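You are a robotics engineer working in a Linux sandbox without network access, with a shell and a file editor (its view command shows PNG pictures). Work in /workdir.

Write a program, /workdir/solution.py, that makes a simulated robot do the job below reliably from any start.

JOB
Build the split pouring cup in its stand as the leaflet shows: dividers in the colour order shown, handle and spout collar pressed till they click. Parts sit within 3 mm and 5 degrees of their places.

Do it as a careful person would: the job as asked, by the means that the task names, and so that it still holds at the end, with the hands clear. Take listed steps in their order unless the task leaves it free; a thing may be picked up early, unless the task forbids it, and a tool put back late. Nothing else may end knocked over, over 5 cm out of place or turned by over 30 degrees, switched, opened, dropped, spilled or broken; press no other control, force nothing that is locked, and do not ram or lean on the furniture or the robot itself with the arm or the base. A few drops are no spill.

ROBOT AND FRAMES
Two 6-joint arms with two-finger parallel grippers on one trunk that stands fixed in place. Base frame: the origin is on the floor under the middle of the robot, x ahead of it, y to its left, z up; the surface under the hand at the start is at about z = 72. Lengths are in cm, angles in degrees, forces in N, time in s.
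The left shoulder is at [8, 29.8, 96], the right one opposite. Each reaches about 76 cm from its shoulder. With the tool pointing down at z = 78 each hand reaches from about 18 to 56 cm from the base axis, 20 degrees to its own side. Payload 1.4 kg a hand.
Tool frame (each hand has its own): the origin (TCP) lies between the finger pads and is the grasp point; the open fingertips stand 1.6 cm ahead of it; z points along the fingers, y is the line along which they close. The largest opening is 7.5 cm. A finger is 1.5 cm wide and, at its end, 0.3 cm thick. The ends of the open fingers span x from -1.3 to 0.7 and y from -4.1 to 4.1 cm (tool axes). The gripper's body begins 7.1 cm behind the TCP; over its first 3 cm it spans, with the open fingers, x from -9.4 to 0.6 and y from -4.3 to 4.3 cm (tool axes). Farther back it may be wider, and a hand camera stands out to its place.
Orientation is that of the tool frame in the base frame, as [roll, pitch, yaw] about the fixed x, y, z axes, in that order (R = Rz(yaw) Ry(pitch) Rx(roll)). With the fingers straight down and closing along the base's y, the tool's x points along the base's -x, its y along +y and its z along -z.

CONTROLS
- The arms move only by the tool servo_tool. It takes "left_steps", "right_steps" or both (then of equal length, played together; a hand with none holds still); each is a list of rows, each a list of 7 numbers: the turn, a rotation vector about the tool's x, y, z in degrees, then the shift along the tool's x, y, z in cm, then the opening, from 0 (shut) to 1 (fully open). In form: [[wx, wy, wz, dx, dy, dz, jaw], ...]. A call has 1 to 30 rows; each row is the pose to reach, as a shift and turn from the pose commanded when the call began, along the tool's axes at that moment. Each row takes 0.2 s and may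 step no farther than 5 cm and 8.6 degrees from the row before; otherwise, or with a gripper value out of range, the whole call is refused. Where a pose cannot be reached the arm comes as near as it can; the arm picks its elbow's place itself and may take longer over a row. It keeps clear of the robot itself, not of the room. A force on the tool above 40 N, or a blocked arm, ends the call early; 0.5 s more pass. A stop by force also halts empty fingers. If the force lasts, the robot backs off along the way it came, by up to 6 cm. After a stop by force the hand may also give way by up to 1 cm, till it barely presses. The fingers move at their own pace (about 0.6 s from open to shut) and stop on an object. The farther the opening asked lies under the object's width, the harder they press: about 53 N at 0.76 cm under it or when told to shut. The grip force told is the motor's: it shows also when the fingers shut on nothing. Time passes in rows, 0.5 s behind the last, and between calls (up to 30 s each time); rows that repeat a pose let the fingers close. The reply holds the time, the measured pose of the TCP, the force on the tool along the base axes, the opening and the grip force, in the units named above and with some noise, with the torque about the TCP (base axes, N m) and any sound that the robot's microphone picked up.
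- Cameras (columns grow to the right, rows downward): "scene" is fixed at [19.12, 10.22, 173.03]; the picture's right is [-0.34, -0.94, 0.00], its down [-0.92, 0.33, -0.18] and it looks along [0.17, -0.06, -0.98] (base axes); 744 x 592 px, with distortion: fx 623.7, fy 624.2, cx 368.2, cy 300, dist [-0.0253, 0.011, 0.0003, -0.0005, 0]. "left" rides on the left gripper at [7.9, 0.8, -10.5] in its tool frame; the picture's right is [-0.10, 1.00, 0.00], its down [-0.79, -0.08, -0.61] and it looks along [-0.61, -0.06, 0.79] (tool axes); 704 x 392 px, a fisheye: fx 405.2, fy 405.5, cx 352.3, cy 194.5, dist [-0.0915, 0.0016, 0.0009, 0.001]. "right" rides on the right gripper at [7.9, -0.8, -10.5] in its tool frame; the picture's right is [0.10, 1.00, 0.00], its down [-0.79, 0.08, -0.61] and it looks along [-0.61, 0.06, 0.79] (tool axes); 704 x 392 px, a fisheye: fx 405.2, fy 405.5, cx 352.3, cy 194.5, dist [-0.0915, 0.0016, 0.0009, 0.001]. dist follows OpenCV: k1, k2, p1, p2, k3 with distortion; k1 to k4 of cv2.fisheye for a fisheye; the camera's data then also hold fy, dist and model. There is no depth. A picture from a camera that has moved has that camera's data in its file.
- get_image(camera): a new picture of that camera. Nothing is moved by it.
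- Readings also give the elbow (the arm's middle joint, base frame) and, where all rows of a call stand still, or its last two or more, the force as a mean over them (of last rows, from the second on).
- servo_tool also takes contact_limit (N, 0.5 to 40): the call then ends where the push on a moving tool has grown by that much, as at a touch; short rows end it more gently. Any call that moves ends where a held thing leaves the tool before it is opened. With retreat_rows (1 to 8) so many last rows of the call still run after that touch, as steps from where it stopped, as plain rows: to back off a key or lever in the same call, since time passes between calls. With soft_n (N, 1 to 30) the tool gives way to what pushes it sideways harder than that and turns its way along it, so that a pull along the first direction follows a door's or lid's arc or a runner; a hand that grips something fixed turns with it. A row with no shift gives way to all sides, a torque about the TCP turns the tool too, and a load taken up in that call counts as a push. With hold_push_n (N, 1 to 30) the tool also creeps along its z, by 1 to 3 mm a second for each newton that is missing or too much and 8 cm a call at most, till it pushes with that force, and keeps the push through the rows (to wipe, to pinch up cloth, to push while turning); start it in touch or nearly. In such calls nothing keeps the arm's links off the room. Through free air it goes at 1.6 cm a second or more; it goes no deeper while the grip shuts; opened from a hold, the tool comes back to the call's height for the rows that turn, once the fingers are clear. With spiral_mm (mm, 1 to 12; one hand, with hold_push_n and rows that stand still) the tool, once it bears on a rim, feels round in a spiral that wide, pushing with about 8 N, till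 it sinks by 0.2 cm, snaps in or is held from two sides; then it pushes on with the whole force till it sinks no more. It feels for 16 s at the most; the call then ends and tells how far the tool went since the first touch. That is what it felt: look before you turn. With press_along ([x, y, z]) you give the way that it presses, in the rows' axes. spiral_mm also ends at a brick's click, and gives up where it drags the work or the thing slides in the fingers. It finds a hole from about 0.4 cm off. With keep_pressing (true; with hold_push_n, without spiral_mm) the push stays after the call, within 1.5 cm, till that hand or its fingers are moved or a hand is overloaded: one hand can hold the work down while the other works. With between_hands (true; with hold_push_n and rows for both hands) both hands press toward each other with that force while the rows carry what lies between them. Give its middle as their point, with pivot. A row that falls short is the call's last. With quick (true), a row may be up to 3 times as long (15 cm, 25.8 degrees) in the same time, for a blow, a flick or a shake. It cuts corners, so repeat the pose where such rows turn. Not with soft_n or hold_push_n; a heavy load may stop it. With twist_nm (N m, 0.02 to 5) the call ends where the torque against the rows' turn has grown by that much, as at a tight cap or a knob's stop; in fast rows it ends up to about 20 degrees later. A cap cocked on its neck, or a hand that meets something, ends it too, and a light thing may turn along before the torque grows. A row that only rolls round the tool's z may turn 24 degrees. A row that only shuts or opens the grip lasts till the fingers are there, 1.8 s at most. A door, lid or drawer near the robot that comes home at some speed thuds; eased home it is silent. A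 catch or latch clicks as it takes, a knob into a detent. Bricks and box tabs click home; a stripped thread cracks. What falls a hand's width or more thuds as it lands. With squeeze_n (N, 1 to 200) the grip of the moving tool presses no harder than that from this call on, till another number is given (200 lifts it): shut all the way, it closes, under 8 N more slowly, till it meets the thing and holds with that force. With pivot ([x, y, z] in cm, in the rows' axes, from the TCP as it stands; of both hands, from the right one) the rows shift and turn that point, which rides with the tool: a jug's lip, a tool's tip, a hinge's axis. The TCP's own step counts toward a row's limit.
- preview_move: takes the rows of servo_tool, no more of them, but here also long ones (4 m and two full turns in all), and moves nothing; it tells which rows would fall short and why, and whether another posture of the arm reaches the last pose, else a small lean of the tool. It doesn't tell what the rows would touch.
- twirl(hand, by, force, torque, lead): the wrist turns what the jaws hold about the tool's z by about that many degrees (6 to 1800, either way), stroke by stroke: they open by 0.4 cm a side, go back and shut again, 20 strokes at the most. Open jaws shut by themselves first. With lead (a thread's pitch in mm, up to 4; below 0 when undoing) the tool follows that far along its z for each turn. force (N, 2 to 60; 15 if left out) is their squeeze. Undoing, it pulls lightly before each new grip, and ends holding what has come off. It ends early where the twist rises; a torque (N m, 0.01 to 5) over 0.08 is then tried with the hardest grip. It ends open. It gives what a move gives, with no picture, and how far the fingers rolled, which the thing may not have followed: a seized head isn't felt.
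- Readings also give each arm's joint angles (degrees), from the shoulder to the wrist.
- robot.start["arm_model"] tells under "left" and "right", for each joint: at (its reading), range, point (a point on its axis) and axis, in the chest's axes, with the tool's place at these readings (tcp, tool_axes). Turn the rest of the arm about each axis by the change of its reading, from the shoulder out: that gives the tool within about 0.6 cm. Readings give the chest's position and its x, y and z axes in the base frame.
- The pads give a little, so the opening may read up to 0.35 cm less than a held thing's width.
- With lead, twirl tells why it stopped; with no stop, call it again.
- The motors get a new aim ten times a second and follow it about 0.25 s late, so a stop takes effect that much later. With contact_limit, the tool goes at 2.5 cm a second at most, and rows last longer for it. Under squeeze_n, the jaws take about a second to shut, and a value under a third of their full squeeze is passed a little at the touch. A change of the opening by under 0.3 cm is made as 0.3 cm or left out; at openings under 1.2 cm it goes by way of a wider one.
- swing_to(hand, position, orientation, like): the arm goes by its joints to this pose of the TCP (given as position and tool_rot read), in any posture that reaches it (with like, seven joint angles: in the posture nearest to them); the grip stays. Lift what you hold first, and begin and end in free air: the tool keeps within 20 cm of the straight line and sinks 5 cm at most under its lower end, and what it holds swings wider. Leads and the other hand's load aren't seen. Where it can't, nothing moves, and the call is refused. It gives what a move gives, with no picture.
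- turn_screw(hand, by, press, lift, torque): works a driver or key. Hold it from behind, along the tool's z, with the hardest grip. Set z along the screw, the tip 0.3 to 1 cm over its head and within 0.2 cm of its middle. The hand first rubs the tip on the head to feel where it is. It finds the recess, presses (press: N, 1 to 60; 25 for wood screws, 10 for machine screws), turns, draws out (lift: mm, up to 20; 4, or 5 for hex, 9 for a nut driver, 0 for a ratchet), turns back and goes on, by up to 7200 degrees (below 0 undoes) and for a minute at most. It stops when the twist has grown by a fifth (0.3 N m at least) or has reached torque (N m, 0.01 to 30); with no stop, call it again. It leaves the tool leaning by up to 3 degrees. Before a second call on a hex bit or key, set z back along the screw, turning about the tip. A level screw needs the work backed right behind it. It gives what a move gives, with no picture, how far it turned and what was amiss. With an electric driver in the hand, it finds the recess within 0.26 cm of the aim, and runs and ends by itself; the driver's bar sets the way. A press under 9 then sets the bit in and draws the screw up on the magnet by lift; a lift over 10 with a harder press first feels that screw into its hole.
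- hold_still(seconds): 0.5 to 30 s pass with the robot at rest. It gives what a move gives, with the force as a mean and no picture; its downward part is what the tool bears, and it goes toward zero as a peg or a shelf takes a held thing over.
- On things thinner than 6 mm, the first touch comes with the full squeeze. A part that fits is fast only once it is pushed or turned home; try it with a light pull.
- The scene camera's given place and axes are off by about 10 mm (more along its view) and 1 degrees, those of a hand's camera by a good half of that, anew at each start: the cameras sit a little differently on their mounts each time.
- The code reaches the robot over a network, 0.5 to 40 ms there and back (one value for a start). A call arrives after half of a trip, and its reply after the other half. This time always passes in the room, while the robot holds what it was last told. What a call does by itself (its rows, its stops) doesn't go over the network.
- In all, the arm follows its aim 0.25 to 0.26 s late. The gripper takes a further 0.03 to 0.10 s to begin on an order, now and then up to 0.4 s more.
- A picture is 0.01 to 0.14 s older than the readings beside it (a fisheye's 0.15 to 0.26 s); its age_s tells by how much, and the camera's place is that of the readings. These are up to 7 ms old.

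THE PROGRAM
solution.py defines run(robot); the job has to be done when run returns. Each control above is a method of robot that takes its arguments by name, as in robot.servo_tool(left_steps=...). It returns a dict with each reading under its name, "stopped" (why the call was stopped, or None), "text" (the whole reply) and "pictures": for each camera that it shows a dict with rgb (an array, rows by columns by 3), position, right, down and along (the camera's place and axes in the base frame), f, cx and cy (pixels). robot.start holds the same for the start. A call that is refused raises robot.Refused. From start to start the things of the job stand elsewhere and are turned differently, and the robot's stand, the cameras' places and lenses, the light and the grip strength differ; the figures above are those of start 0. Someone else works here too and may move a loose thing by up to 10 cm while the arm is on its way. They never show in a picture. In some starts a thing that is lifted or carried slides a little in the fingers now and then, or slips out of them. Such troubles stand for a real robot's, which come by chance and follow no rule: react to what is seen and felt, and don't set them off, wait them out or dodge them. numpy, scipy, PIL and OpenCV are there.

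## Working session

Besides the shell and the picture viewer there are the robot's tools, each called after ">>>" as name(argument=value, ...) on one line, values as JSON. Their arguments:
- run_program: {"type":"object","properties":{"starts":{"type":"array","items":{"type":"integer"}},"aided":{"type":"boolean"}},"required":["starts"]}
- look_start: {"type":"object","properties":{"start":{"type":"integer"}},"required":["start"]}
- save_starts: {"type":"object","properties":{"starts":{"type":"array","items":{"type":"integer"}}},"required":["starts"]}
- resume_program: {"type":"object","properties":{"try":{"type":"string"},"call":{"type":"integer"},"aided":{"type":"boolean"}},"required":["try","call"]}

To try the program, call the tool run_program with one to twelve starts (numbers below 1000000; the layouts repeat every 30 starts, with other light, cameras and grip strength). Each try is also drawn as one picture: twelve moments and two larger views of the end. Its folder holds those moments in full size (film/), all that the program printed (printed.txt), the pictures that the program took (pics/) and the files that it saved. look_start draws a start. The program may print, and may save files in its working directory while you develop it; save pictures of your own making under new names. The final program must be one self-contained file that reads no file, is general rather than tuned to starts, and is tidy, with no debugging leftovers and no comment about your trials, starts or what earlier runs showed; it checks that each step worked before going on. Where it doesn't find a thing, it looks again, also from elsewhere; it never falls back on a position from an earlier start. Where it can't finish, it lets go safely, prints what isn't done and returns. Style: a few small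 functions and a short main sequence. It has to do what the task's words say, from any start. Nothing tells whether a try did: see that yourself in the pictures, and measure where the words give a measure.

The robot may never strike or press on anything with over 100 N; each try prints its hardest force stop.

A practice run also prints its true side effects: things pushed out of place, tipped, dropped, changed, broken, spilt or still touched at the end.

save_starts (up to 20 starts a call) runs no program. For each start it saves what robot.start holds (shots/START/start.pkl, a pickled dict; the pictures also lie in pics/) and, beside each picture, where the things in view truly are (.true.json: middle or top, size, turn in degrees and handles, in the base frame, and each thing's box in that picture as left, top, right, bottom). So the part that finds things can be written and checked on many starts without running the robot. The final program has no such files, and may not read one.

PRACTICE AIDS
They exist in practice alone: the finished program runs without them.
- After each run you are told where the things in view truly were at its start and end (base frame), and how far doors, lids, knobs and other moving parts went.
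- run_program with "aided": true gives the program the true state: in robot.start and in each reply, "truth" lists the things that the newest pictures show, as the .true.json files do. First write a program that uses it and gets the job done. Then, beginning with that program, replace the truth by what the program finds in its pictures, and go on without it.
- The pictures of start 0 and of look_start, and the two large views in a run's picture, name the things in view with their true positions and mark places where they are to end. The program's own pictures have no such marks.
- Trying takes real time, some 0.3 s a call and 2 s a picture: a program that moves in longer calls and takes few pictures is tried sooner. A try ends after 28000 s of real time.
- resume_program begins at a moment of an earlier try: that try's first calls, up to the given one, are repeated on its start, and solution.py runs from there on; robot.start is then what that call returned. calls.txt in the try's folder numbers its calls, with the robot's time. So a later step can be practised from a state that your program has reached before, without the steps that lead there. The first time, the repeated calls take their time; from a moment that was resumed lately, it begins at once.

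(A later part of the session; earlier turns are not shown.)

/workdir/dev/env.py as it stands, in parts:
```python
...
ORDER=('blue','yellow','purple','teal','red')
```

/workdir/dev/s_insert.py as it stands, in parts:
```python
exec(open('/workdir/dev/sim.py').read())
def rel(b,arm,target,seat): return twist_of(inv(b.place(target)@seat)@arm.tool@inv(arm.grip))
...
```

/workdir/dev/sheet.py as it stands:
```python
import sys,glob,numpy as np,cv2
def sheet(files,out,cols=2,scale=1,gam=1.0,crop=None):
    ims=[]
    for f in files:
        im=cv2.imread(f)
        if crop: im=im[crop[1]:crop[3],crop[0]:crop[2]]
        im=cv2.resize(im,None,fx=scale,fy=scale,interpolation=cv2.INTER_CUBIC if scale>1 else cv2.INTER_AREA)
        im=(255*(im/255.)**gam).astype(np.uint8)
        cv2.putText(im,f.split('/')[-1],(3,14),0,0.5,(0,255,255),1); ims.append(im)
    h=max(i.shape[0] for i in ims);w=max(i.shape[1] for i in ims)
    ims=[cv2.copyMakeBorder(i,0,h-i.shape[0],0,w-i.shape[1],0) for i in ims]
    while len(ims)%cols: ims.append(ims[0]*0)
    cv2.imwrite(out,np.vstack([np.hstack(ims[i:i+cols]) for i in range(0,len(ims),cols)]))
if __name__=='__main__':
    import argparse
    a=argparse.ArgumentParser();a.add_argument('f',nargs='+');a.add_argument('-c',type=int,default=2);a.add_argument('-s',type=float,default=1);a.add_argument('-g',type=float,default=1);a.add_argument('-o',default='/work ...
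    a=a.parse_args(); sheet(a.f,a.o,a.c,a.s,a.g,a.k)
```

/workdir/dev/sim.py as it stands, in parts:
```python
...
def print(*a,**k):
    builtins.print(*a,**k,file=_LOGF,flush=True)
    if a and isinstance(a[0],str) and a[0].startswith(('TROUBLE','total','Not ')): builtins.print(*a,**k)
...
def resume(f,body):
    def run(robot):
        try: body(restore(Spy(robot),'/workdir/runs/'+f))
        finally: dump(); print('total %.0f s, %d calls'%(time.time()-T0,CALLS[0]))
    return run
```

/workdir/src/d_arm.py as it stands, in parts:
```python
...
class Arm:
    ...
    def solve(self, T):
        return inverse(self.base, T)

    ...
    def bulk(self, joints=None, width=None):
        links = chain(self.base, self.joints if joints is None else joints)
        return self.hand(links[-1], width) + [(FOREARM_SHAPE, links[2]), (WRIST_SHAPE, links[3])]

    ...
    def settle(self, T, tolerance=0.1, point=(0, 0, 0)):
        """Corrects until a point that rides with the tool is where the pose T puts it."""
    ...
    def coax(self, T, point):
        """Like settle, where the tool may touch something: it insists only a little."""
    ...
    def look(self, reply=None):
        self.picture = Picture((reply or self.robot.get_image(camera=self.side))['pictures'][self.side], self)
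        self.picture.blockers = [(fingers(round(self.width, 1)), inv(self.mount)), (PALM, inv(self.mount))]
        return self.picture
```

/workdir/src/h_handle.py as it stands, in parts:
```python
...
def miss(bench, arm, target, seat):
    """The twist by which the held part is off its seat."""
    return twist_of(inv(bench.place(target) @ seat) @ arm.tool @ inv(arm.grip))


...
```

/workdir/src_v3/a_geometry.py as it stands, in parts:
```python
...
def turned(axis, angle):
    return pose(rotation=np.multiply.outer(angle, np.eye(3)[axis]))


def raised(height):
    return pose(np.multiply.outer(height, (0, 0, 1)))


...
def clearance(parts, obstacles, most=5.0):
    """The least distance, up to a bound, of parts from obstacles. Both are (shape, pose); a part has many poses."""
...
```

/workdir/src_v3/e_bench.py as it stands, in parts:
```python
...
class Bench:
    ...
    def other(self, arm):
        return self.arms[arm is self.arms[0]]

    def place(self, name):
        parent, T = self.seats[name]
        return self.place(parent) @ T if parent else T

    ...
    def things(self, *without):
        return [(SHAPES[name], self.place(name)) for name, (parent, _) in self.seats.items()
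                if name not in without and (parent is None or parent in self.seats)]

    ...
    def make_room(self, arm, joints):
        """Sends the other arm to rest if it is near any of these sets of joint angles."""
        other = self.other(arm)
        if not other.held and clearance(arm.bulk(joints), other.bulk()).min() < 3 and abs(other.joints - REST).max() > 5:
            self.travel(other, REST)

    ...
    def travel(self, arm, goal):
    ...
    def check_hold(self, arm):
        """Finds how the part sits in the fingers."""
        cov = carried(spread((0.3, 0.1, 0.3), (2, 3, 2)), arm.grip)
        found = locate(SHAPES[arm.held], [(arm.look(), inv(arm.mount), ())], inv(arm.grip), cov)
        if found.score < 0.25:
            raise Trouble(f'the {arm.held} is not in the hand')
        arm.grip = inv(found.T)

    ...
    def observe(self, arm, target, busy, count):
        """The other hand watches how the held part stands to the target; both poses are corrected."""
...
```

>>> run_program(starts=[41,88,70,39,52,34])

```text
start 41: the program crashed; ended at 428 s after 280 calls; force stops 0; side effects: sc purple is still touched; picture: runs/029_start41/film.png
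truly, at the start (base frame, cm): split cup body middle [74.2, 0.7, 76.2], turned -61.0 degrees; blue divider middle [46.9, 2.6, 77.5], turned -126.0 degrees; yellow divider middle [42.7, -3.2, 77.5], turned -126.0 degrees; purple divider middle [40.6, -6.1, 77.5], turned -126.0 degrees; teal divider middle [49.1, 5.5, 77.5], turned -126.0 degrees; red divider middle [44.8, -0.3, 77.5], turned -126.0 degrees; cup handle middle [37.9, -10.0, 78.1], turned -126.0 degrees; spout collar middle [75.9, 19.7, 73.4], turned 82.0 degrees; divider holder middle [43.3, -2.4, 76.1], turned -126.0 degrees; yellow painting t-shirt middle [32.8, -40.6, 72.2], its own corners (two of the hem, then the upper outer ends) [[37.4, -68.7, 72.2], [60.9, -45.2, 72.2], [42.5, -14.6, 72.3], [6.8, -50.3, 72.3]], the middle of its top edge [18.5, -26.2, 72.2], 100% lying open; cup stand middle [63.3, -8.1, 74.1], turned -135.0 degrees
truly, at the end (base frame, cm): split cup body middle [62.9, -7.7, 77.4], turned -135.0 degrees; blue divider middle [66.1, -5.5, 78.6], turned -135.0 degrees; yellow divider middle [64.7, -6.9, 78.5], turned -135.0 degrees; purple divider middle [63.7, -8.5, 88.0], turned -132.0 degrees; teal divider middle [49.3, 5.2, 77.5], turned -127.0 degrees; red divider middle [44.7, -0.6, 77.5], turned -127.0 degrees; cup handle middle [37.6, -10.2, 78.1], turned -127.0 degrees; spout collar middle [75.9, 19.7, 73.4], turned 82.0 degrees; cup stand middle [63.3, -8.1, 74.1], turned -135.0 degrees; divider holder middle [43.2, -2.7, 76.1], turned -127.0 degrees; split cup leaflet middle [84.4, -17.9, 85.3], turned -135.0 degrees; yellow painting t-shirt middle [32.8, -40.6, 72.2], its own corners (two of the hem, then the upper outer ends) [[37.4, -68.7, 72.2], [60.9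, -45.2, 72.2], [42.5, -14.6, 72.3], [6.8, -50.3, 72.3]], the middle of its top edge [18.5, -26.2, 72.2], 100% lying open
TROUBLE the left arm does not get to its place
total 613 s, 280 calls
Traceback (most recent call last):
  File "<string>", line 58, in run
  File "/workdir/src/h_handle.py", line 215, in run
    install(bench, colour, 'body', groove)
    ~~~~~~~^^^^^^^^^^^^^^^^^^^^^^^^^^^^^^^
  File "<string>", line 55, in install
  File "/workdir/src/h_handle.py", line 201, in install
    elif assemble(bench, arm, target, seat):
         ~~~~~~~~^^^^^^^^^^^^^^^^^^^^^^^^^^
  File "<string>", line 62, in assemble
  File "/workdir/src/h_handle.py", line 182, in assemble
    insert(bench, arm, target, seat)
    ~~~~~~^^^^^^^^^^^^^^^^^^^^^^^^^^
  File "/workdir/src/h_handle.py", line 113, in insert
    arm.settle(goal(entry + 0.5, 0.24), 0.07, inv(arm.grip)[:3, 3])
    ~~~~~~~~~~^^^^^^^^^^^^^^^^^^^^^^^^^^^^^^^^^^^^^^^^^^^^^^^^^^^^^
  File "/workdir/src/d_arm.py", line 161, in settle
    raise Trouble(f'the {self.side} arm does not get to its place')
<run_path>.Trouble: the left arm does not get to its place

start 88: the program crashed; ended at 183 s after 79 calls; force stops 0; side effects: none; picture: runs/029_start88/film.png
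truly, at the start (base frame, cm): split cup body middle [68.5, 2.3, 76.2], turned 40.0 degrees; blue divider middle [49.9, 3.6, 77.5], turned -128.0 degrees; yellow divider middle [45.5, -2.0, 77.5], turned -128.0 degrees; purple divider middle [43.3, -4.8, 77.5], turned -128.0 degrees; teal divider middle [52.2, 6.5, 77.5], turned -128.0 degrees; red divider middle [47.7, 0.8, 77.5], turned -128.0 degrees; cup handle middle [40.4, -8.6, 78.1], turned -128.0 degrees; spout collar middle [64.5, 16.6, 73.4], turned 5.0 degrees; divider holder middle [46.1, -1.2, 76.1], turned -128.0 degrees; yellow painting t-shirt middle [25.7, -40.6, 72.2], its own corners (two of the hem, then the upper outer ends) [[30.3, -68.7, 72.2], [53.9, -45.2, 72.2], [35.5, -14.6, 72.3], [-0.2, -50.3, 72.3]], the middle of its top edge [11.4, -26.2, 72.2], 100% lying open; cup stand middle [56.2, -8.1, 74.1], turned -135.0 degrees; split cup leaflet middle [70.3, -20.1, 85.3], turned -135.0 degrees
truly, at the end (base frame, cm): split cup body middle [74.1, 5.1, 76.2], turned -149.0 degrees; blue divider middle [49.9, 3.6, 77.5], turned -128.0 degrees; yellow divider middle [45.5, -2.0, 77.5], turned -128.0 degrees; purple divider middle [43.3, -4.8, 77.5], turned -128.0 degrees; teal divider middle [52.2, 6.5, 77.5], turned -128.0 degrees; red divider middle [47.7, 0.8, 77.5], turned -128.0 degrees; cup handle middle [40.4, -8.6, 78.1], turned -128.0 degrees; spout collar middle [64.5, 16.6, 73.4], turned 5.0 degrees; cup stand middle [56.2, -8.1, 74.1], turned -135.0 degrees; split cup leaflet middle [70.3, -20.1, 85.3], turned -135.0 degrees; divider holder middle [46.1, -1.2, 76.1], turned -128.0 degrees
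TROUBLE the body is not in the hand
total 335 s, 79 calls
Traceback (most recent call last):
  File "<string>", line 58, in run
  File "/workdir/src/h_handle.py", line 213, in run
    install(bench, 'body', 'stand', BODY_SEAT)
    ~~~~~~~^^^^^^^^^^^^^^^^^^^^^^^^^^^^^^^^^^^
  File "<string>", line 55, in install
  File "/workdir/src/h_handle.py", line 198, in install
    pick(bench, arm, name, grasp)
    ~~~~^^^^^^^^^^^^^^^^^^^^^^^^^
  File "/workdir/src/h_handle.py", line 56, in pick
    bench.check_hold(arm)
    ~~~~~~~~~~~~~~~~^^^^^
  File "/workdir/src/e_bench.py", line 188, in check_hold
    raise Trouble(f'the {arm.held} is not in the hand')
<run_path>.Trouble: the body is not in the hand

start 70: the program crashed; ended at 571 s after 361 calls; force stops 0; side effects: none; picture: runs/029_start70/film.png
truly, at the start (base frame, cm): split cup body middle [63.8, 32.1, 76.2], turned 30.0 degrees; blue divider middle [47.0, 7.2, 77.5], turned -90.0 degrees; yellow divider middle [47.1, 0.0, 77.5], turned -90.0 degrees; purple divider middle [47.1, -3.6, 77.5], turned -90.0 degrees; teal divider middle [47.0, 10.8, 77.5], turned -90.0 degrees; red divider middle [47.0, 3.6, 77.5], turned -90.0 degrees; cup handle middle [47.2, -8.3, 78.1], turned -90.0 degrees; spout collar middle [48.0, 39.3, 73.4], turned 92.0 degrees; divider holder middle [47.1, 1.0, 76.1], turned -90.0 degrees; cup stand middle [65.5, 9.0, 74.1], turned -90.0 degrees
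truly, at the end (base frame, cm): split cup body middle [65.0, 9.1, 77.4], turned -90.0 degrees; blue divider middle [65.6, 12.9, 78.5], turned -90.0 degrees; yellow divider middle [65.6, 11.0, 78.5], turned -90.0 degrees; purple divider middle [65.6, 9.1, 78.6], turned -90.0 degrees; teal divider middle [65.6, 7.2, 78.6], turned -90.0 degrees; red divider middle [65.6, 5.3, 78.6], turned -90.0 degrees; cup handle middle [52.3, -2.7, 78.1], turned -90.0 degrees; spout collar middle [48.0, 39.3, 73.4], turned 92.0 degrees; divider holder middle [52.2, 6.6, 76.1], turned -90.0 degrees; cup stand middle [65.5, 9.0, 74.1], turned -90.0 degrees; split cup leaflet middle [87.6, 19.7, 85.3], turned -89.0 degrees; yellow painting t-shirt middle [66.9, -35.5, 72.2], its own corners (two of the hem, then the upper outer ends) [[90.0, -52.2, 72.2], [90.0, -18.9, 72.2], [55.4, -10.3, 72.3], [55.4, -60.7, 72.3]], the middle of its top edge [46.6, -35.5, 72.2], 100% lying open
TROUBLE the left arm was held up
total 825 s, 361 calls
Traceback (most recent call last):
  File "<string>", line 58, in run
  File "/workdir/src/h_handle.py", line 216, in run
    install(bench, 'handle', 'body', HANDLE_SEAT)
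    ~~~~~~~^^^^^^^^^^^^^^^^^^^^^^^^^^^^^^^^^^^^^^
  File "<string>", line 55, in install
  File "/workdir/src/h_handle.py", line 201, in install
    elif assemble(bench, arm, target, seat):
         ~~~~~~~~^^^^^^^^^^^^^^^^^^^^^^^^^^
  File "<string>", line 62, in assemble
  File "/workdir/src/h_handle.py", line 182, in assemble
    insert(bench, arm, target, seat)
    ~~~~~~^^^^^^^^^^^^^^^^^^^^^^^^^^
  File "/workdir/src/h_handle.py", line 103, in insert
    bench.travel(arm, arm.solve(goal(entry + 3.5, 1.2)))
    ~~~~~~~~~~~~^^^^^^^^^^^^^^^^^^^^^^^^^^^^^^^^^^^^^^^^
  File "/workdir/src/e_bench.py", line 140, in travel
    arm.swing(joints)
    ~~~~~~~~~^^^^^^^^
  File "/workdir/src/d_arm.py", line 145, in swing
    self.follow(self.joints + self.shares(self.joints, joints, 3.0)[:, None] * (joints - self.joints))
    ~~~~~~~~~~~^^^^^^^^^^^^^^^^^^^^^^^^^^^^^^^^^^^^^^^^^^^^^^^^^^^^^^^^^^^^^^^^^^^^^^^^^^^^^^^^^^^^^^^
  File "/workdir/src/d_arm.py", line 131, in follow
    raise Trouble(f'the {self.side} arm was held up')
<run_path>.Trouble: the left arm was held up

start 39: the program crashed; ended at 326 s after 209 calls; force stops 0; side effects: sc blue is still touched; picture: runs/029_start39/film.png
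truly, at the start (base frame, cm): split cup body middle [72.9, 5.4, 76.2], turned -130.0 degrees; blue divider middle [49.4, 10.2, 77.5], turned -124.0 degrees; yellow divider middle [45.4, 4.3, 77.5], turned -124.0 degrees; purple divider middle [43.3, 1.3, 77.5], turned -124.0 degrees; teal divider middle [51.5, 13.2, 77.5], turned -124.0 degrees; red divider middle [47.4, 7.2, 77.5], turned -124.0 degrees; cup handle middle [40.7, -2.6, 78.1], turned -124.0 degrees; spout collar middle [66.0, 18.9, 73.4], turned 103.0 degrees; divider holder middle [45.9, 5.1, 76.1], turned -124.0 degrees; cup stand middle [56.2, -8.1, 74.1], turned -135.0 degrees; yellow painting t-shirt middle [25.7, -40.6, 72.2], its own corners (two of the hem, then the upper outer ends) [[30.4, -68.7, 72.2], [53.9, -45.2, 72.2], [35.5, -14.6, 72.3], [-0.2, -50.3, 72.3]], the middle of its top edge [11.4, -26.2, 72.2], 100% lying open
truly, at the end (base frame, cm): split cup body middle [55.8, -7.4, 78.1], turned -133.0 degrees; blue divider middle [58.5, -5.7, 87.8], turned -131.0 degrees; yellow divider middle [45.3, 4.2, 77.5], turned -124.0 degrees; purple divider middle [43.3, 1.3, 77.5], turned -124.0 degrees; teal divider middle [51.4, 13.1, 77.5], turned -124.0 degrees; red divider middle [47.4, 7.2, 77.5], turned -124.0 degrees; cup handle middle [40.7, -2.6, 78.1], turned -124.0 degrees; spout collar middle [66.0, 18.9, 73.4], turned 103.0 degrees; cup stand middle [56.1, -8.1, 74.1], turned -133.0 degrees; divider holder middle [45.9, 5.1, 76.1], turned -124.0 degrees; split cup leaflet middle [80.4, -13.0, 85.3], turned -132.0 degrees; yellow painting t-shirt middle [25.7, -40.6, 72.2], its own corners (two of the hem, then the upper outer ends) [[30.4, -68.7, 72.2], [53.9, -45.2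, 72.2], [35.5, -14.6, 72.3], [-0.2, -50.3, 72.3]], the middle of its top edge [11.4, -26.2, 72.2], 100% lying open
TROUBLE the blue does not go into the body
total 577 s, 209 calls
Traceback (most recent call last):
  File "<string>", line 58, in run
  File "/workdir/src/h_handle.py", line 215, in run
    install(bench, colour, 'body', groove)
    ~~~~~~~^^^^^^^^^^^^^^^^^^^^^^^^^^^^^^^
  File "<string>", line 55, in install
  File "/workdir/src/h_handle.py", line 201, in install
    elif assemble(bench, arm, target, seat):
         ~~~~~~~~^^^^^^^^^^^^^^^^^^^^^^^^^^
  File "<string>", line 62, in assemble
  File "/workdir/src/h_handle.py", line 182, in assemble
    insert(bench, arm, target, seat)
    ~~~~~~^^^^^^^^^^^^^^^^^^^^^^^^^^
  File "/workdir/src/h_handle.py", line 127, in insert
    raise Trouble(f'the {arm.held} does not go into the {target}')
<run_path>.Trouble: the blue does not go into the body

start 52: the program crashed; ended at 491 s after 323 calls; force stops 0; side effects: sc purple is still touched; picture: runs/029_start52/film.png
truly, at the start (base frame, cm): split cup body middle [68.9, 5.5, 76.2], turned 20.0 degrees; blue divider middle [44.9, 7.4, 77.5], turned -124.0 degrees; yellow divider middle [40.8, 1.4, 77.5], turned -124.0 degrees; purple divider middle [38.8, -1.6, 77.5], turned -124.0 degrees; teal divider middle [46.9, 10.3, 77.5], turned -124.0 degrees; red divider middle [42.8, 4.4, 77.5], turned -124.0 degrees; cup handle middle [36.1, -5.5, 78.1], turned -124.0 degrees; spout collar middle [57.5, 15.1, 73.4], turned 121.0 degrees; divider holder middle [41.3, 2.2, 76.1], turned -124.0 degrees; cup stand middle [56.2, -8.1, 74.1], turned -135.0 degrees; yellow painting t-shirt middle [25.7, -40.6, 72.2], its own corners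 (two of the hem, then the upper outer ends) [[30.3, -68.7, 72.2], [53.9, -45.2, 72.2], [35.5, -14.6, 72.3], [-0.2, -50.3, 72.3]], the middle of its top edge [11.4, -26.2, 72.2], 100% lying open
truly, at the end (base frame, cm): split cup body middle [55.8, -7.7, 78.3], turned -133.0 degrees; blue divider middle [59.2, -5.7, 79.1], turned -133.0 degrees; yellow divider middle [57.9, -7.0, 79.1], turned -133.0 degrees; purple divider middle [55.6, -7.9, 88.7], turned -131.0 degrees; teal divider middle [46.6, 9.8, 77.5], turned -125.0 degrees; red divider middle [42.6, 4.0, 77.5], turned -125.0 degrees; cup handle middle [35.8, -5.8, 78.1], turned -125.0 degrees; spout collar middle [57.5, 15.1, 73.4], turned 121.0 degrees; cup stand middle [56.2, -8.2, 74.1], turned -134.0 degrees; divider holder middle [41.1, 1.9, 76.1], turned -125.0 degrees; split cup leaflet middle [75.0, -18.8, 85.3], turned -129.0 degrees; yellow painting t-shirt middle [25.7, -40.6, 72.2], its own corners (two of the hem, then the upper outer ends) [[30.3, -68.7, 72.2], [53.9, -45.2, 72.2], [35.5, -14.6, 72.3], [-0.2, -50.3, 72.3]], the middle of its top edge [11.4, -26.2, 72.2], 100% lying open
TROUBLE the purple is not to be seen at the body
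total 764 s, 323 calls
Traceback (most recent call last):
  File "<string>", line 58, in run
  File "/workdir/src/h_handle.py", line 215, in run
    install(bench, colour, 'body', groove)
    ~~~~~~~^^^^^^^^^^^^^^^^^^^^^^^^^^^^^^^
  File "<string>", line 55, in install
  File "/workdir/src/h_handle.py", line 201, in install
    elif assemble(bench, arm, target, seat):
         ~~~~~~~~^^^^^^^^^^^^^^^^^^^^^^^^^^
  File "<string>", line 62, in assemble
  File "/workdir/src/h_handle.py", line 182, in assemble
    insert(bench, arm, target, seat)
    ~~~~~~^^^^^^^^^^^^^^^^^^^^^^^^^^
  File "/workdir/src/h_handle.py", line 108, in insert
    bench.observe(arm, target, busy, 2)
    ~~~~~~~~~~~~~^^^^^^^^^^^^^^^^^^^^^^
  File "/workdir/src/e_bench.py", line 217, in observe
    relative = self.measure(self.other(arm), arm.held, target, guess, cov, count, busy)
  File "/workdir/src/e_bench.py", line 210, in measure
    raise Trouble(f'the {name} is not to be seen at the {target}')
<run_path>.Trouble: the purple is not to be seen at the body

start 34: the program ran to its end; ended at 847 s after 539 calls; force stops 0; side effects: none; picture: runs/029_start34/film.png
truly, at the start (base frame, cm): split cup body middle [70.8, 18.5, 76.2], turned 63.0 degrees; blue divider middle [50.9, 8.1, 77.5], turned -143.0 degrees; yellow divider middle [45.1, 3.8, 77.5], turned -143.0 degrees; purple divider middle [42.2, 1.6, 77.5], turned -143.0 degrees; teal divider middle [53.7, 10.3, 77.5], turned -143.0 degrees; red divider middle [48.0, 5.9, 77.5], turned -143.0 degrees; cup handle middle [38.5, -1.3, 78.1], turned -143.0 degrees; spout collar middle [56.6, 24.2, 73.4], turned 84.0 degrees; divider holder middle [45.9, 4.4, 76.1], turned -143.0 degrees; cup stand middle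 [56.2, -1.0, 74.1], turned -135.0 degrees; yellow painting t-shirt middle [25.7, -33.5, 72.2], its own corners (two of the hem, then the upper outer ends) [[30.4, -61.6, 72.2], [53.9, -38.1, 72.2], [35.5, -7.5, 72.3], [-0.2, -43.2, 72.3]], the middle of its top edge [11.4, -19.2, 72.2], 100% lying open
truly, at the end (base frame, cm): split cup body middle [55.8, -0.6, 77.4], turned -135.0 degrees; blue divider middle [59.0, 1.6, 78.5], turned -135.0 degrees; yellow divider middle [57.5, 0.2, 78.5], turned -135.0 degrees; purple divider middle [56.3, -1.1, 78.5], turned -135.0 degrees; teal divider middle [55.0, -2.5, 78.5], turned -135.0 degrees; red divider middle [53.6, -3.8, 78.5], turned -135.0 degrees; cup handle middle [52.5, 2.7, 77.8], turned -136.0 degrees; spout collar middle [57.4, -2.2, 82.3], turned -135.0 degrees; yellow painting t-shirt middle [25.7, -33.5, 72.2], its own corners (two of the hem, then the upper outer ends) [[30.4, -61.6, 72.2], [53.9, -38.1, 72.2], [35.5, -7.5, 72.3], [-0.2, -43.2, 72.3]], the middle of its top edge [11.4, -19.2, 72.2], 100% lying open; divider holder middle [45.8, 4.5, 76.1], turned -143.0 degrees
TROUBLE the collar was not where it had been
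total 1068 s, 539 calls
```

```bash
cd /workdir/runs; echo == 88; tail -14 029_start88/log.txt | cut -c1-200; echo == 70; tail -14 029_start70/log.txt | cut -c1-250; echo == 41; tail -16 029_start41/log.txt | cut -c1-200
```

```text
== 88
   f001 <24> l body 77 0.77 [ 0.19 -0.1   0.05 -0.6   0.51 -0.28]
   f002 <31> l body 94 0.90 [-0.01  0.06  0.14 -0.09  0.11  0.54]
   f003 <34> l body 81 0.78 [ 0.02  0.01 -0.02 -0.11 -0.11  0.24]
   f004 <44> l body 322 0.74 [-0.05  0.51 -0.53  0.32 -0.19 -0.76]
plan body left [   3.71    0.      7.92  149.23    0.   -100.65] [  67.5    5.    72.    -0.    -0.  -150. ]
   f005 <48> l body 50 0.81 [-0.2  -0.19  0.31  0.3   0.25 -0.2 ]
   f006 <56> l body 50 0.83 [ 0.07 -0.03 -0.02  0.1   0.03  0.66]
   f007 <59> l body 48 0.79 [-0.03  0.03 -0.   -0.07  0.03 -0.52]
   f008 <68> l body 234 0.65 [ 0.25  0.43 -0.11  0.   -0.3  -0.95]
plan body right [  3.57   0.     8.21 161.78   0.   -78.91] False
   f009 <72> r body 102 0.40 [-0.03  1.07  0.72 -0.34 -0.22 -0.44]
   f010 <79> r body 29 0.17 [ 0.81 -0.1  -0.77 -0.62 -1.92  1.39]
TROUBLE the body is not in the hand
total 335 s, 79 calls
== 70
  down [-0.  -0.  -0.3  0.   0.   0. ] [ 0.07  0.13 -0.18  0.18 -0.15 -0.01]
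   f079 <343> r body 143 0.65 [ 0.01 -0.31 -0.08  0.27  0.35 -0.4 ]
   f080 <343> r red 17 0.38 [-0.24  0.18 -0.18  0.13  0.08  2.4 ]
  result red [-0.12  0.1  -0.1   0.14 -0.08  1.85]
== checkpoint handle call 343 801 s
   f081 <346> l holder 188 0.64 [-0.07 -0.41 -0.05 -1.11 -0.23 -0.83]
plan handle left [  -0.     -2.24    3.91 -109.16  109.16   31.3 ] False
   f082 <352> l holder 100 0.71 [-0.04  0.06  0.23 -0.09 -0.56  0.15]
   f083 <352> l handle 108 0.57 [ 0.02  0.25 -0.01  0.86  0.12 -0.03]
   f084 <358> l handle 96 0.51 [-0.02  0.11  0.3   3.28 -0.68 -0.09]
== checkpoint handle_picked call 358 821 s
   <360> stopped in row 8 (left hand): the held thing left the tool; the commanded pose is now the measured one
TROUBLE the left arm was held up
total 825 s, 361 calls
== 41
   f051 <234> r purple 70 0.57 [-0.25 -0.2  -0.04 -0.89 -0.02  1.56]
   f052 <236> r body 200 0.74 [-0.21  0.08 -0.01 -0.32 -0.67 -0.44]
   f053 <236> r purple 68 0.55 [-0.38 -0.06 -0.14 -0.84  0.49  2.37]
  seen [-0.21  0.1   9.18  0.03  0.22 -1.67]
   f054 <247> r body 187 0.69 [-0.24 -0.94 -0.55 -0.27 -0.6  -0.23]
   f055 <247> r purple 67 0.53 [-0.21  0.   -0.03 -0.22 -0.09  1.09]
  seen [-0.15 -0.08  8.37 -0.44 -0.13  0.45]
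  down [0.   0.   7.68 0.   0.   0.  ] [-0.02  0.16  8.52  0.54  0.13  0.09]
   f056 <266> l purple 33 0.56 [ 0.08  0.22 -0.39  1.13 -0.25 -2.19]
   f057 <268> r body 208 0.77 [-0.25 -0.87 -0.6  -0.68 -0.55 -0.09]
   f058 <268> r purple 72 0.58 [-0.7   0.04  0.15 -0.77  1.07  0.55]
   f059 <270> r body 170 0.75 [ 0.16 -0.17  0.23 -0.82 -0.65  0.34]
   f060 <270> r purple 69 0.69 [-0.07 -0.24  0.46 -1.06  0.41  0.62]
  seen [-0.06  0.04  8.77  0.2   0.21 -1.4 ]
TROUBLE the left arm does not get to its place
total 613 s, 280 calls
```

```bash
cd /workdir/runs; echo == 39; grep -n "checkpoint body_picked" -A32 029_start39/log.txt | cut -c1-200; echo == 52; grep "checkpoint body_picked" -A26 029_start52/log.txt | cut -c1-200
```

```text
== 39
39:== checkpoint body_picked call 58 308 s
40-   f007 <63> r body 120 0.77 [ 0.01 -0.03 -0.01 -0.15 -0.04  0.12]
41-   f008 <65> l stand 125 0.47 [ 0.34  0.67  0.02  0.62 -0.27 -0.12]
42-   f009 <65> l body 214 0.73 [ 0.45 -0.27 -0.46 -0.4  -5.16 -0.3 ]
43-   f010 <68> l stand 134 0.47 [-0.16 -0.1   0.01  0.87 -0.85  0.23]
44-   f011 <68> l body 224 0.73 [ 0.45 -0.34 -0.32 -0.53 -5.02  0.21]
45-  seen [ 0.35 -1.46  2.   -0.56 -4.34  0.37]
46-   f012 <73> l stand 146 0.48 [-0.06  0.16 -0.14  0.53 -0.71  0.2 ]
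47-   f013 <73> l body 210 0.72 [-0.02  0.07  0.06 -0.13 -0.46 -0.12]
48-  seen [-0.04 -0.23  1.92  0.01 -0.24 -0.03]
49-  down [0.   0.   1.05 0.   0.   0.  ] [-0.04  0.05  1.09 -0.02 -0.03 -0.04]
50-  down [0.   0.   0.25 0.   0.   0.  ] [ 0.    0.01  0.17 -0.02 -0.03 -0.04]
51-  down [-0.  -0.  -0.3  0.   0.   0. ] [-0.12 -0.1  -0.06 -0.18  0.28  0.31]
52-   f014 <88> l stand 159 0.57 [-0.06  0.33  0.17  0.62 -0.01  0.47]
53-   f015 <88> l body 251 0.71 [-0.05  0.07 -0.05 -0.38 -0.62 -0.22]
54-  result body [-0.05  0.07 -0.04 -0.35 -0.58 -0.2 ]
55-== checkpoint blue call 88 360 s
56-   f016 <92> l holder 143 0.59 [ 0.89  0.22 -0.46 -0.01 -0.18  0.  ]
57-plan blue left [ -0.    -0.53   9.67 -98.86  98.86  44.01] False
58-   f017 <95> l holder 59 0.74 [-0.03  0.17  0.04 -0.1  -0.37 -0.26]
59-   f018 <95> l blue 32 0.44 [-0.07  0.01 -0.02 -0.01  0.84 -1.84]
60-   f019 <101> l blue 23 0.41 [ 0.12  0.33  0.04  1.42 -0.61  0.08]
61-== checkpoint blue_picked call 101 382 s
62-   f020 <105> l blue 24 0.39 [ 0.21  0.31  0.04  1.49 -0.73 -3.12]
63-   f021 <109> r body 235 0.77 [-0.01 -0.1  -0.48 -0.41 -0.39 -0.69]
64-   f022 <109> r blue 62 0.50 [-0.27 -0.89 -0.04 -3.04  0.64  0.83]
65-   f023 <111> r body 221 0.70 [ 0.12  0.01  0.04  0.4  -0.02 -0.26]
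66-   f024 <111> r blue 68 0.66 [-0.13 -0.91  0.02 -3.35  0.71  0.43]
67-  seen [-0.05 -0.6   8.74 -1.55 -0.24 -2.69]
68-   f025 <113> r body 220 0.73 [-0.1  -0.44 -0.4   0.4   0.04 -0.98]
69-   f026 <113> r blue 84 0.67 [ 0.1  -0.03  0.03 -0.68  0.1   0.13]
70-  seen [ 0.07 -0.01  8.52 -0.64 -0.03 -0.18]
71-  down [0.   0.   7.68 0.   0.   0.  ] [ 0.05  0.1   7.67  0.26 -0.13  0.08]
== 52
== checkpoint body_picked call 57 312 s
   f007 <66> l body 208 0.67 [ 0.   -0.03 -0.02 -0.44  0.21  0.38]
   f008 <68> r stand 246 0.65 [ 0.27 -0.   -0.31 -0.01  0.17  0.66]
   f009 <68> r body 211 0.71 [-0.1  -1.1  -0.15  0.44  0.76 -0.35]
   f010 <71> r stand 112 0.36 [ 0.13  0.08 -0.05  0.28  0.03 -0.58]
   f011 <71> r body 240 0.70 [ 0.04 -0.98 -0.06 -0.27  0.39 -0.51]
  seen [ 0.13 -2.24  2.22 -0.41  0.71 -0.13]
   f012 <80> r stand 128 0.40 [ 0.46 -0.82 -0.44  0.48 -0.    0.11]
   f013 <80> r body 224 0.69 [ 0.13 -0.11 -0.08 -0.52 -0.22 -0.05]
  seen [ 0.11 -0.28  1.77 -0.07 -0.1  -0.2 ]
  down [0.   0.   1.05 0.   0.   0.  ] [-0.04  0.03  1.05  0.23 -0.04  0.27]
  down [0.   0.   0.25 0.   0.   0.  ] [-0.06  0.    0.18  0.02 -0.1   0.2 ]
  down [-0.  -0.  -0.3  0.   0.   0. ] [-0.08  0.07  0.02  0.24  0.03  0.13]
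   f014 <96> r stand 141 0.41 [ 0.7  -0.87 -0.36  0.22 -1.42  0.02]
   f015 <96> r body 246 0.67 [-0.08  0.2  -0.31 -0.2   0.74 -0.  ]
  result body [-0.06  0.19 -0.27 -0.15  0.65 -0.02]
== checkpoint blue call 96 374 s
   f016 <99> l holder 136 0.58 [-0.17  1.28  0.22 -0.16 -0.49  0.17]
plan blue left [ -0.    -0.53   9.67 -98.86  98.86  44.01] False
   f017 <103> l holder 92 0.73 [ 0.05  0.03 -0.2  -0.14 -0.06  0.13]
   f018 <103> l blue 34 0.42 [-0.05  0.01 -0.03 -0.07  0.3  -2.15]
   f019 <110> l blue 26 0.40 [ 0.05  0.34  0.13  0.97 -0.35 -0.2 ]
== checkpoint blue_picked call 110 392 s
   f020 <116> l blue 32 0.50 [ 0.01  0.14 -0.01  0.26 -0.03  0.03]
   f021 <118> r body 202 0.60 [-0.25  0.11 -0.14  0.21 -0.26  0.16]
   f022 <118> r blue 53 0.51 [ 0.67 -1.15 -0.39 -1.43  0.45  0.05]
   f023 <120> r body 186 0.63 [ 0.18  0.21 -0.16 -0.13 -0.13 -0.09]
```

```bash
cd /workdir/runs/029_start39; python3 ../../dev/sheet.py f008*.jpg f009*.jpg f014*.jpg f015*.jpg f021*.jpg f022*.jpg ../029_start52/f008*.jpg ../029_start52/f014*.jpg ../029_start52/f015*.jpg -c 3 -s 0.75; sed -n 71,130p log.txt | grep -v "^   f" | cut -c1-150
```

```text
  down [0.   0.   7.68 0.   0.   0.  ] [ 0.05  0.1   7.67  0.26 -0.13  0.08]
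  down [0.   0.   6.88 0.   0.   0.  ] [ 0.01  0.08  7.05  0.26  0.31 -0.4 ]
  down [-0.  -0.  -0.3  0.   0.   0. ] [ 0.02  1.54  2.3   3.46  0.1  -0.88]
  seen [-0.4  -0.53  8.53 -3.57 -0.65 -0.06]
  seen [-0.18 -0.22  8.44  0.3  -0.29 -0.27]
  down [0.   0.   7.68 0.   0.   0.  ] [-0.12  0.64  8.15  1.38  0.33  0.02]
  down [0.   0.   6.88 0.   0.   0.  ] [-0.09  0.98  8.04  2.19  0.44 -0.21]
  seen [ 0.36 -0.16  8.61 -2.64  0.05  0.52]
  seen [ 0.12  0.12  8.63 -0.59  0.29 -0.01]
  down [0.   0.   7.68 0.   0.   0.  ] [-0.09  0.12  7.75  0.21  0.01  0.09]
  down [0.   0.   6.88 0.   0.   0.  ] [-0.1   0.8   7.8   1.81  0.24 -0.07]
  seen [ 0.01 -0.13  9.03  0.25 -0.33 -0.74]
  seen [-0.16 -0.14  8.82  0.23 -0.42  0.1 ]
  down [0.   0.   7.68 0.   0.   0.  ] [-0.01  0.34  8.11  0.82  0.08 -0.06]
  down [0.   0.   6.88 0.   0.   0.  ] [-0.03  0.59  7.96  1.42  0.3  -0.12]
TROUBLE the blue does not go into the body
total 577 s, 209 calls
```

View /workdir/v/a.png

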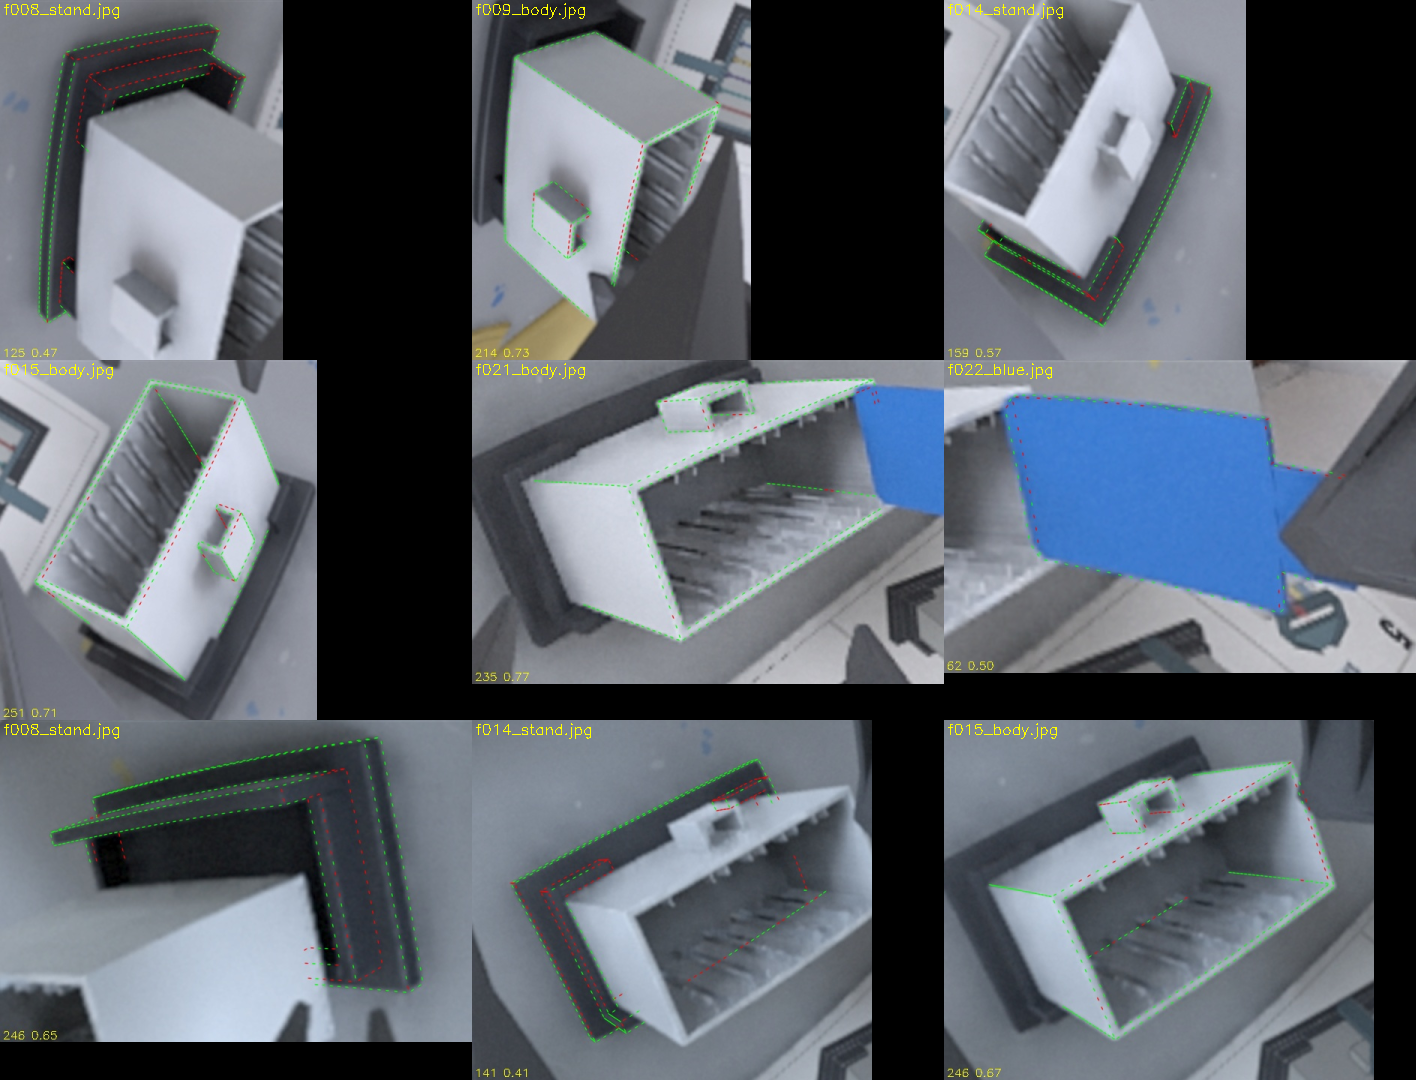

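```bash
cd /workdir/runs; sed -n '/checkpoint blue call/,$p' 029_start52/log.txt | grep -v "^   f" | cut -c1-130; echo; echo == 41;  sed -n '/checkpoint blue call/,$p' 029_start41/log.txt | grep -v "^   f" | cut -c1-130
```

```text
== checkpoint blue call 96 374 s
plan blue left [ -0.    -0.53   9.67 -98.86  98.86  44.01] False
== checkpoint blue_picked call 110 392 s
  seen [ 0.65 -1.11  8.41 -1.03  0.36  0.03]
  seen [ 0.01  0.03  8.65  0.03 -0.02 -0.13]
  down [0.   0.   7.68 0.   0.   0.  ] [-0.02  0.42  8.17  0.76  0.25 -0.05]
  down [0.   0.   6.88 0.   0.   0.  ] [-0.22  1.2   8.05  2.6   0.59 -0.14]
  seen [-0.12  0.11  8.57  0.38  0.3   0.27]
  seen [ 0.   -0.14  8.44  0.2   0.06 -0.  ]
  down [0.   0.   7.68 0.   0.   0.  ] [ 0.03 -0.    7.74 -0.01  0.01  0.02]
  down [0.   0.   6.88 0.   0.   0.  ] [-0.06 -0.01  6.89  0.09 -0.07  0.05]
  down [-0.  -0.  -0.3  0.   0.   0. ] [-0.05  0.03  0.01  0.19 -0.07  0.05]
  result blue [-0.33 -0.33 -0.16 -2.21  0.61  3.92]
== checkpoint yellow call 185 504 s
plan yellow left [  -0.     -0.51    9.69 -100.18  100.18   42.52] False
== checkpoint yellow_picked call 198 522 s
  seen [ 0.14 -1.27  7.96 -1.55  0.33  1.48]
  seen [ 0.07  0.05  8.51 -0.19  0.07  0.12]
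  down [0.   0.   7.68 0.   0.   0.  ] [-0.02  0.11  7.72  0.31  0.04  0.02]
  down [0.   0.   6.88 0.   0.   0.  ] [-0.04 -0.02  6.97  0.   -0.01  0.05]
  down [-0.  -0.  -0.3  0.   0.   0. ] [ 0.    0.1  -0.2   0.21  0.05  0.02]
  result yellow [-0.14 -0.3  -0.2  -1.71  0.19  1.52]
== checkpoint purple call 226 584 s
plan purple left [  -0.     -0.51    9.69 -100.18  100.18   42.52] False
== checkpoint purple_picked call 241 604 s
  seen [ 0.51 -0.55  8.27 -0.76  0.23 -1.98]
  seen [-0.08 -0.04  8.54 -0.03  0.21  0.29]
  down [0.   0.   7.68 0.   0.   0.  ] [-0.07 -0.02  7.64  0.07  0.07  0.04]
  down [0.   0.   6.88 0.   0.   0.  ] [-0.05  0.08  7.12  0.27  0.05 -0.06]
  down [-0.  -0.  -0.3  0.   0.   0. ] [ 0.13  2.08  3.41  4.78  0.07 -0.87]
  seen [-0.01 -0.68  8.31 -5.78 -0.27 -0.47]
  seen [-0.05  0.15  8.4   0.17  0.27  0.17]
  down [0.   0.   7.68 0.   0.   0.  ] [ 0.04  0.56  8.27  1.27  0.08 -0.08]
  down [0.   0.   6.88 0.   0.   0.  ] [-0.1   1.25  8.28  2.69  0.34 -0.2 ]
TROUBLE the purple is not to be seen at the body
total 764 s, 323 calls

== 41
== checkpoint blue call 70 282 s
plan blue left [ -0.    -0.65   9.48 -90.73  90.73  52.38] False
== checkpoint blue_picked call 86 304 s
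  seen [-0.27 -0.18  8.97  0.03  0.05  0.62]
  seen [-0.07 -0.07  8.54 -0.33  0.13  0.29]
  down [0.   0.   7.68 0.   0.   0.  ] [-0.02 -0.04  7.79 -0.1  -0.04  0.05]
  down [0.   0.   6.88 0.   0.   0.  ] [ 0.06 -0.09  6.95 -0.21 -0.04  0.05]
  down [-0.  -0.  -0.3  0.   0.   0. ] [ 0.19  0.23 -0.18  0.31 -0.06 -0.33]
  result blue [-0.24 -0.39 -0.31 -2.81 -0.62  2.75]
== checkpoint yellow call 127 376 s
plan yellow left [ -0.    -0.61   9.55 -93.47  93.47  49.7 ] False
== checkpoint yellow_picked call 145 401 s
  seen [-0.39 -1.25  8.4  -1.85  0.52  1.45]
  seen [-0.02 -0.12  8.67 -0.21  0.15  0.16]
  down [0.   0.   7.68 0.   0.   0.  ] [-0.14 -0.32  7.44 -0.59 -0.05  0.2 ]
  down [0.   0.   6.88 0.   0.   0.  ] [-0.01  0.01  7.42  0.11  0.04  0.11]
  down [-0.  -0.  -0.3  0.   0.   0. ] [ 0.06 -0.21 -0.22 -0.39  0.03 -0.33]
  result yellow [-0.14 -0.24 -0.16 -1.55  0.06  1.56]
== checkpoint purple call 186 469 s
plan purple left [ -0.    -0.61   9.55 -93.47  93.47  49.7 ] False
== checkpoint purple_picked call 199 486 s
  seen [ 0.03 -0.78  8.85 -1.4   0.33 -0.34]
  seen [ 0.08 -0.12  8.5   0.16  0.12  0.05]
  down [0.   0.   7.68 0.   0.   0.  ] [0.04 0.45 8.69 1.06 0.22 0.05]
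  seen [-0.21  0.1   9.18  0.03  0.22 -1.67]
  seen [-0.15 -0.08  8.37 -0.44 -0.13  0.45]
  down [0.   0.   7.68 0.   0.   0.  ] [-0.02  0.16  8.52  0.54  0.13  0.09]
  seen [-0.06  0.04  8.77  0.2   0.21 -1.4 ]
TROUBLE the left arm does not get to its place
total 613 s, 280 calls
```

View /workdir/runs/029_start39/film.png

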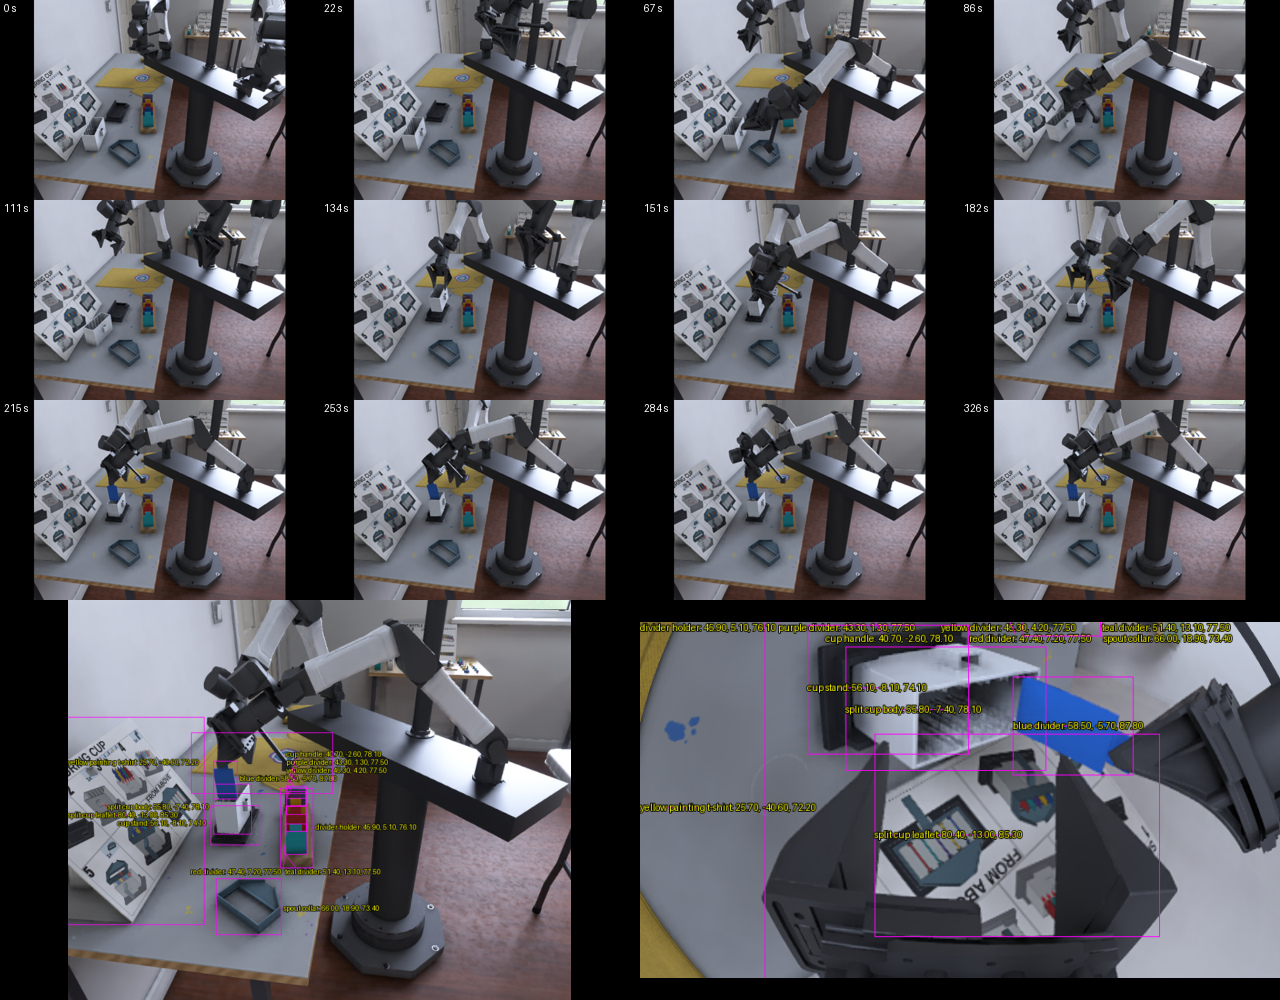

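```bash
cd /workdir; cat > solution.py <<'E'
exec(open('/workdir/dev/sim.py').read())
def tr(b,n):
    b.arms[0].robot.get_image(camera='scene'); c=TRUTH[n+' divider']; d=TRUTH['split cup body']; h=TRUTH['divider holder']; s=TRUTH['cup stand']
    R=turned(2,135)[:3,:3]; f=lambda t:(R@(np.array(t['centre'])-s['centre'])).round(2)
    return 'TRUE div %s %s %s body %s %s hold %s'%(f(c),c['tilt'],c['yaw'],f(d),d['tilt'],h['centre'])
def go(b):
    arm=[a for a in b.arms if a.held][0]; target='body'; seat=GROOVES[ORDER.index(arm.held)]
    def goal(height, back=0.0): return b.place(target) @ raised(height) @ seat @ arm.grip
    entry=ENTRIES[arm.held]
    b.make_room(arm, arm.solve(goal(np.array([0, entry / 2, entry]))))
    b.travel(arm, arm.solve(goal(entry + 3.5)))
    arm.settle(goal(entry + 0.8), 0.2, inv(arm.grip)[:3, 3]); b.check_hold(arm); busy = arm.bulk(arm.solve(goal(0)))
    b.observe(arm, target, busy, 2); arm.settle(goal(entry + 0.5), 0.07, inv(arm.grip)[:3, 3]); b.observe(arm, target, busy, 0)
    arm.settle(goal(entry + 0.3), 0.07, inv(arm.grip)[:3, 3]); builtins.print(miss(b,arm,target,seat),tr(b,arm.held))
    for h in (7.68,6.88,6,5,4,3,2,1,0):
        arm.coax(goal(h), inv(arm.grip)[:3, 3]); m=miss(b,arm,target,seat); builtins.print(h,m,tr(b,arm.held),'%.1f'%clearance([(s,T[None]) for s,T in arm.bulk()[:2]],b.things('body','stand'))[0])
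        if m[2]>h+1: break
    b.look(b.other(arm))
run=resume('029_start52/ck_purple_picked.pkl',go)
E
```

```text
(no output)
```

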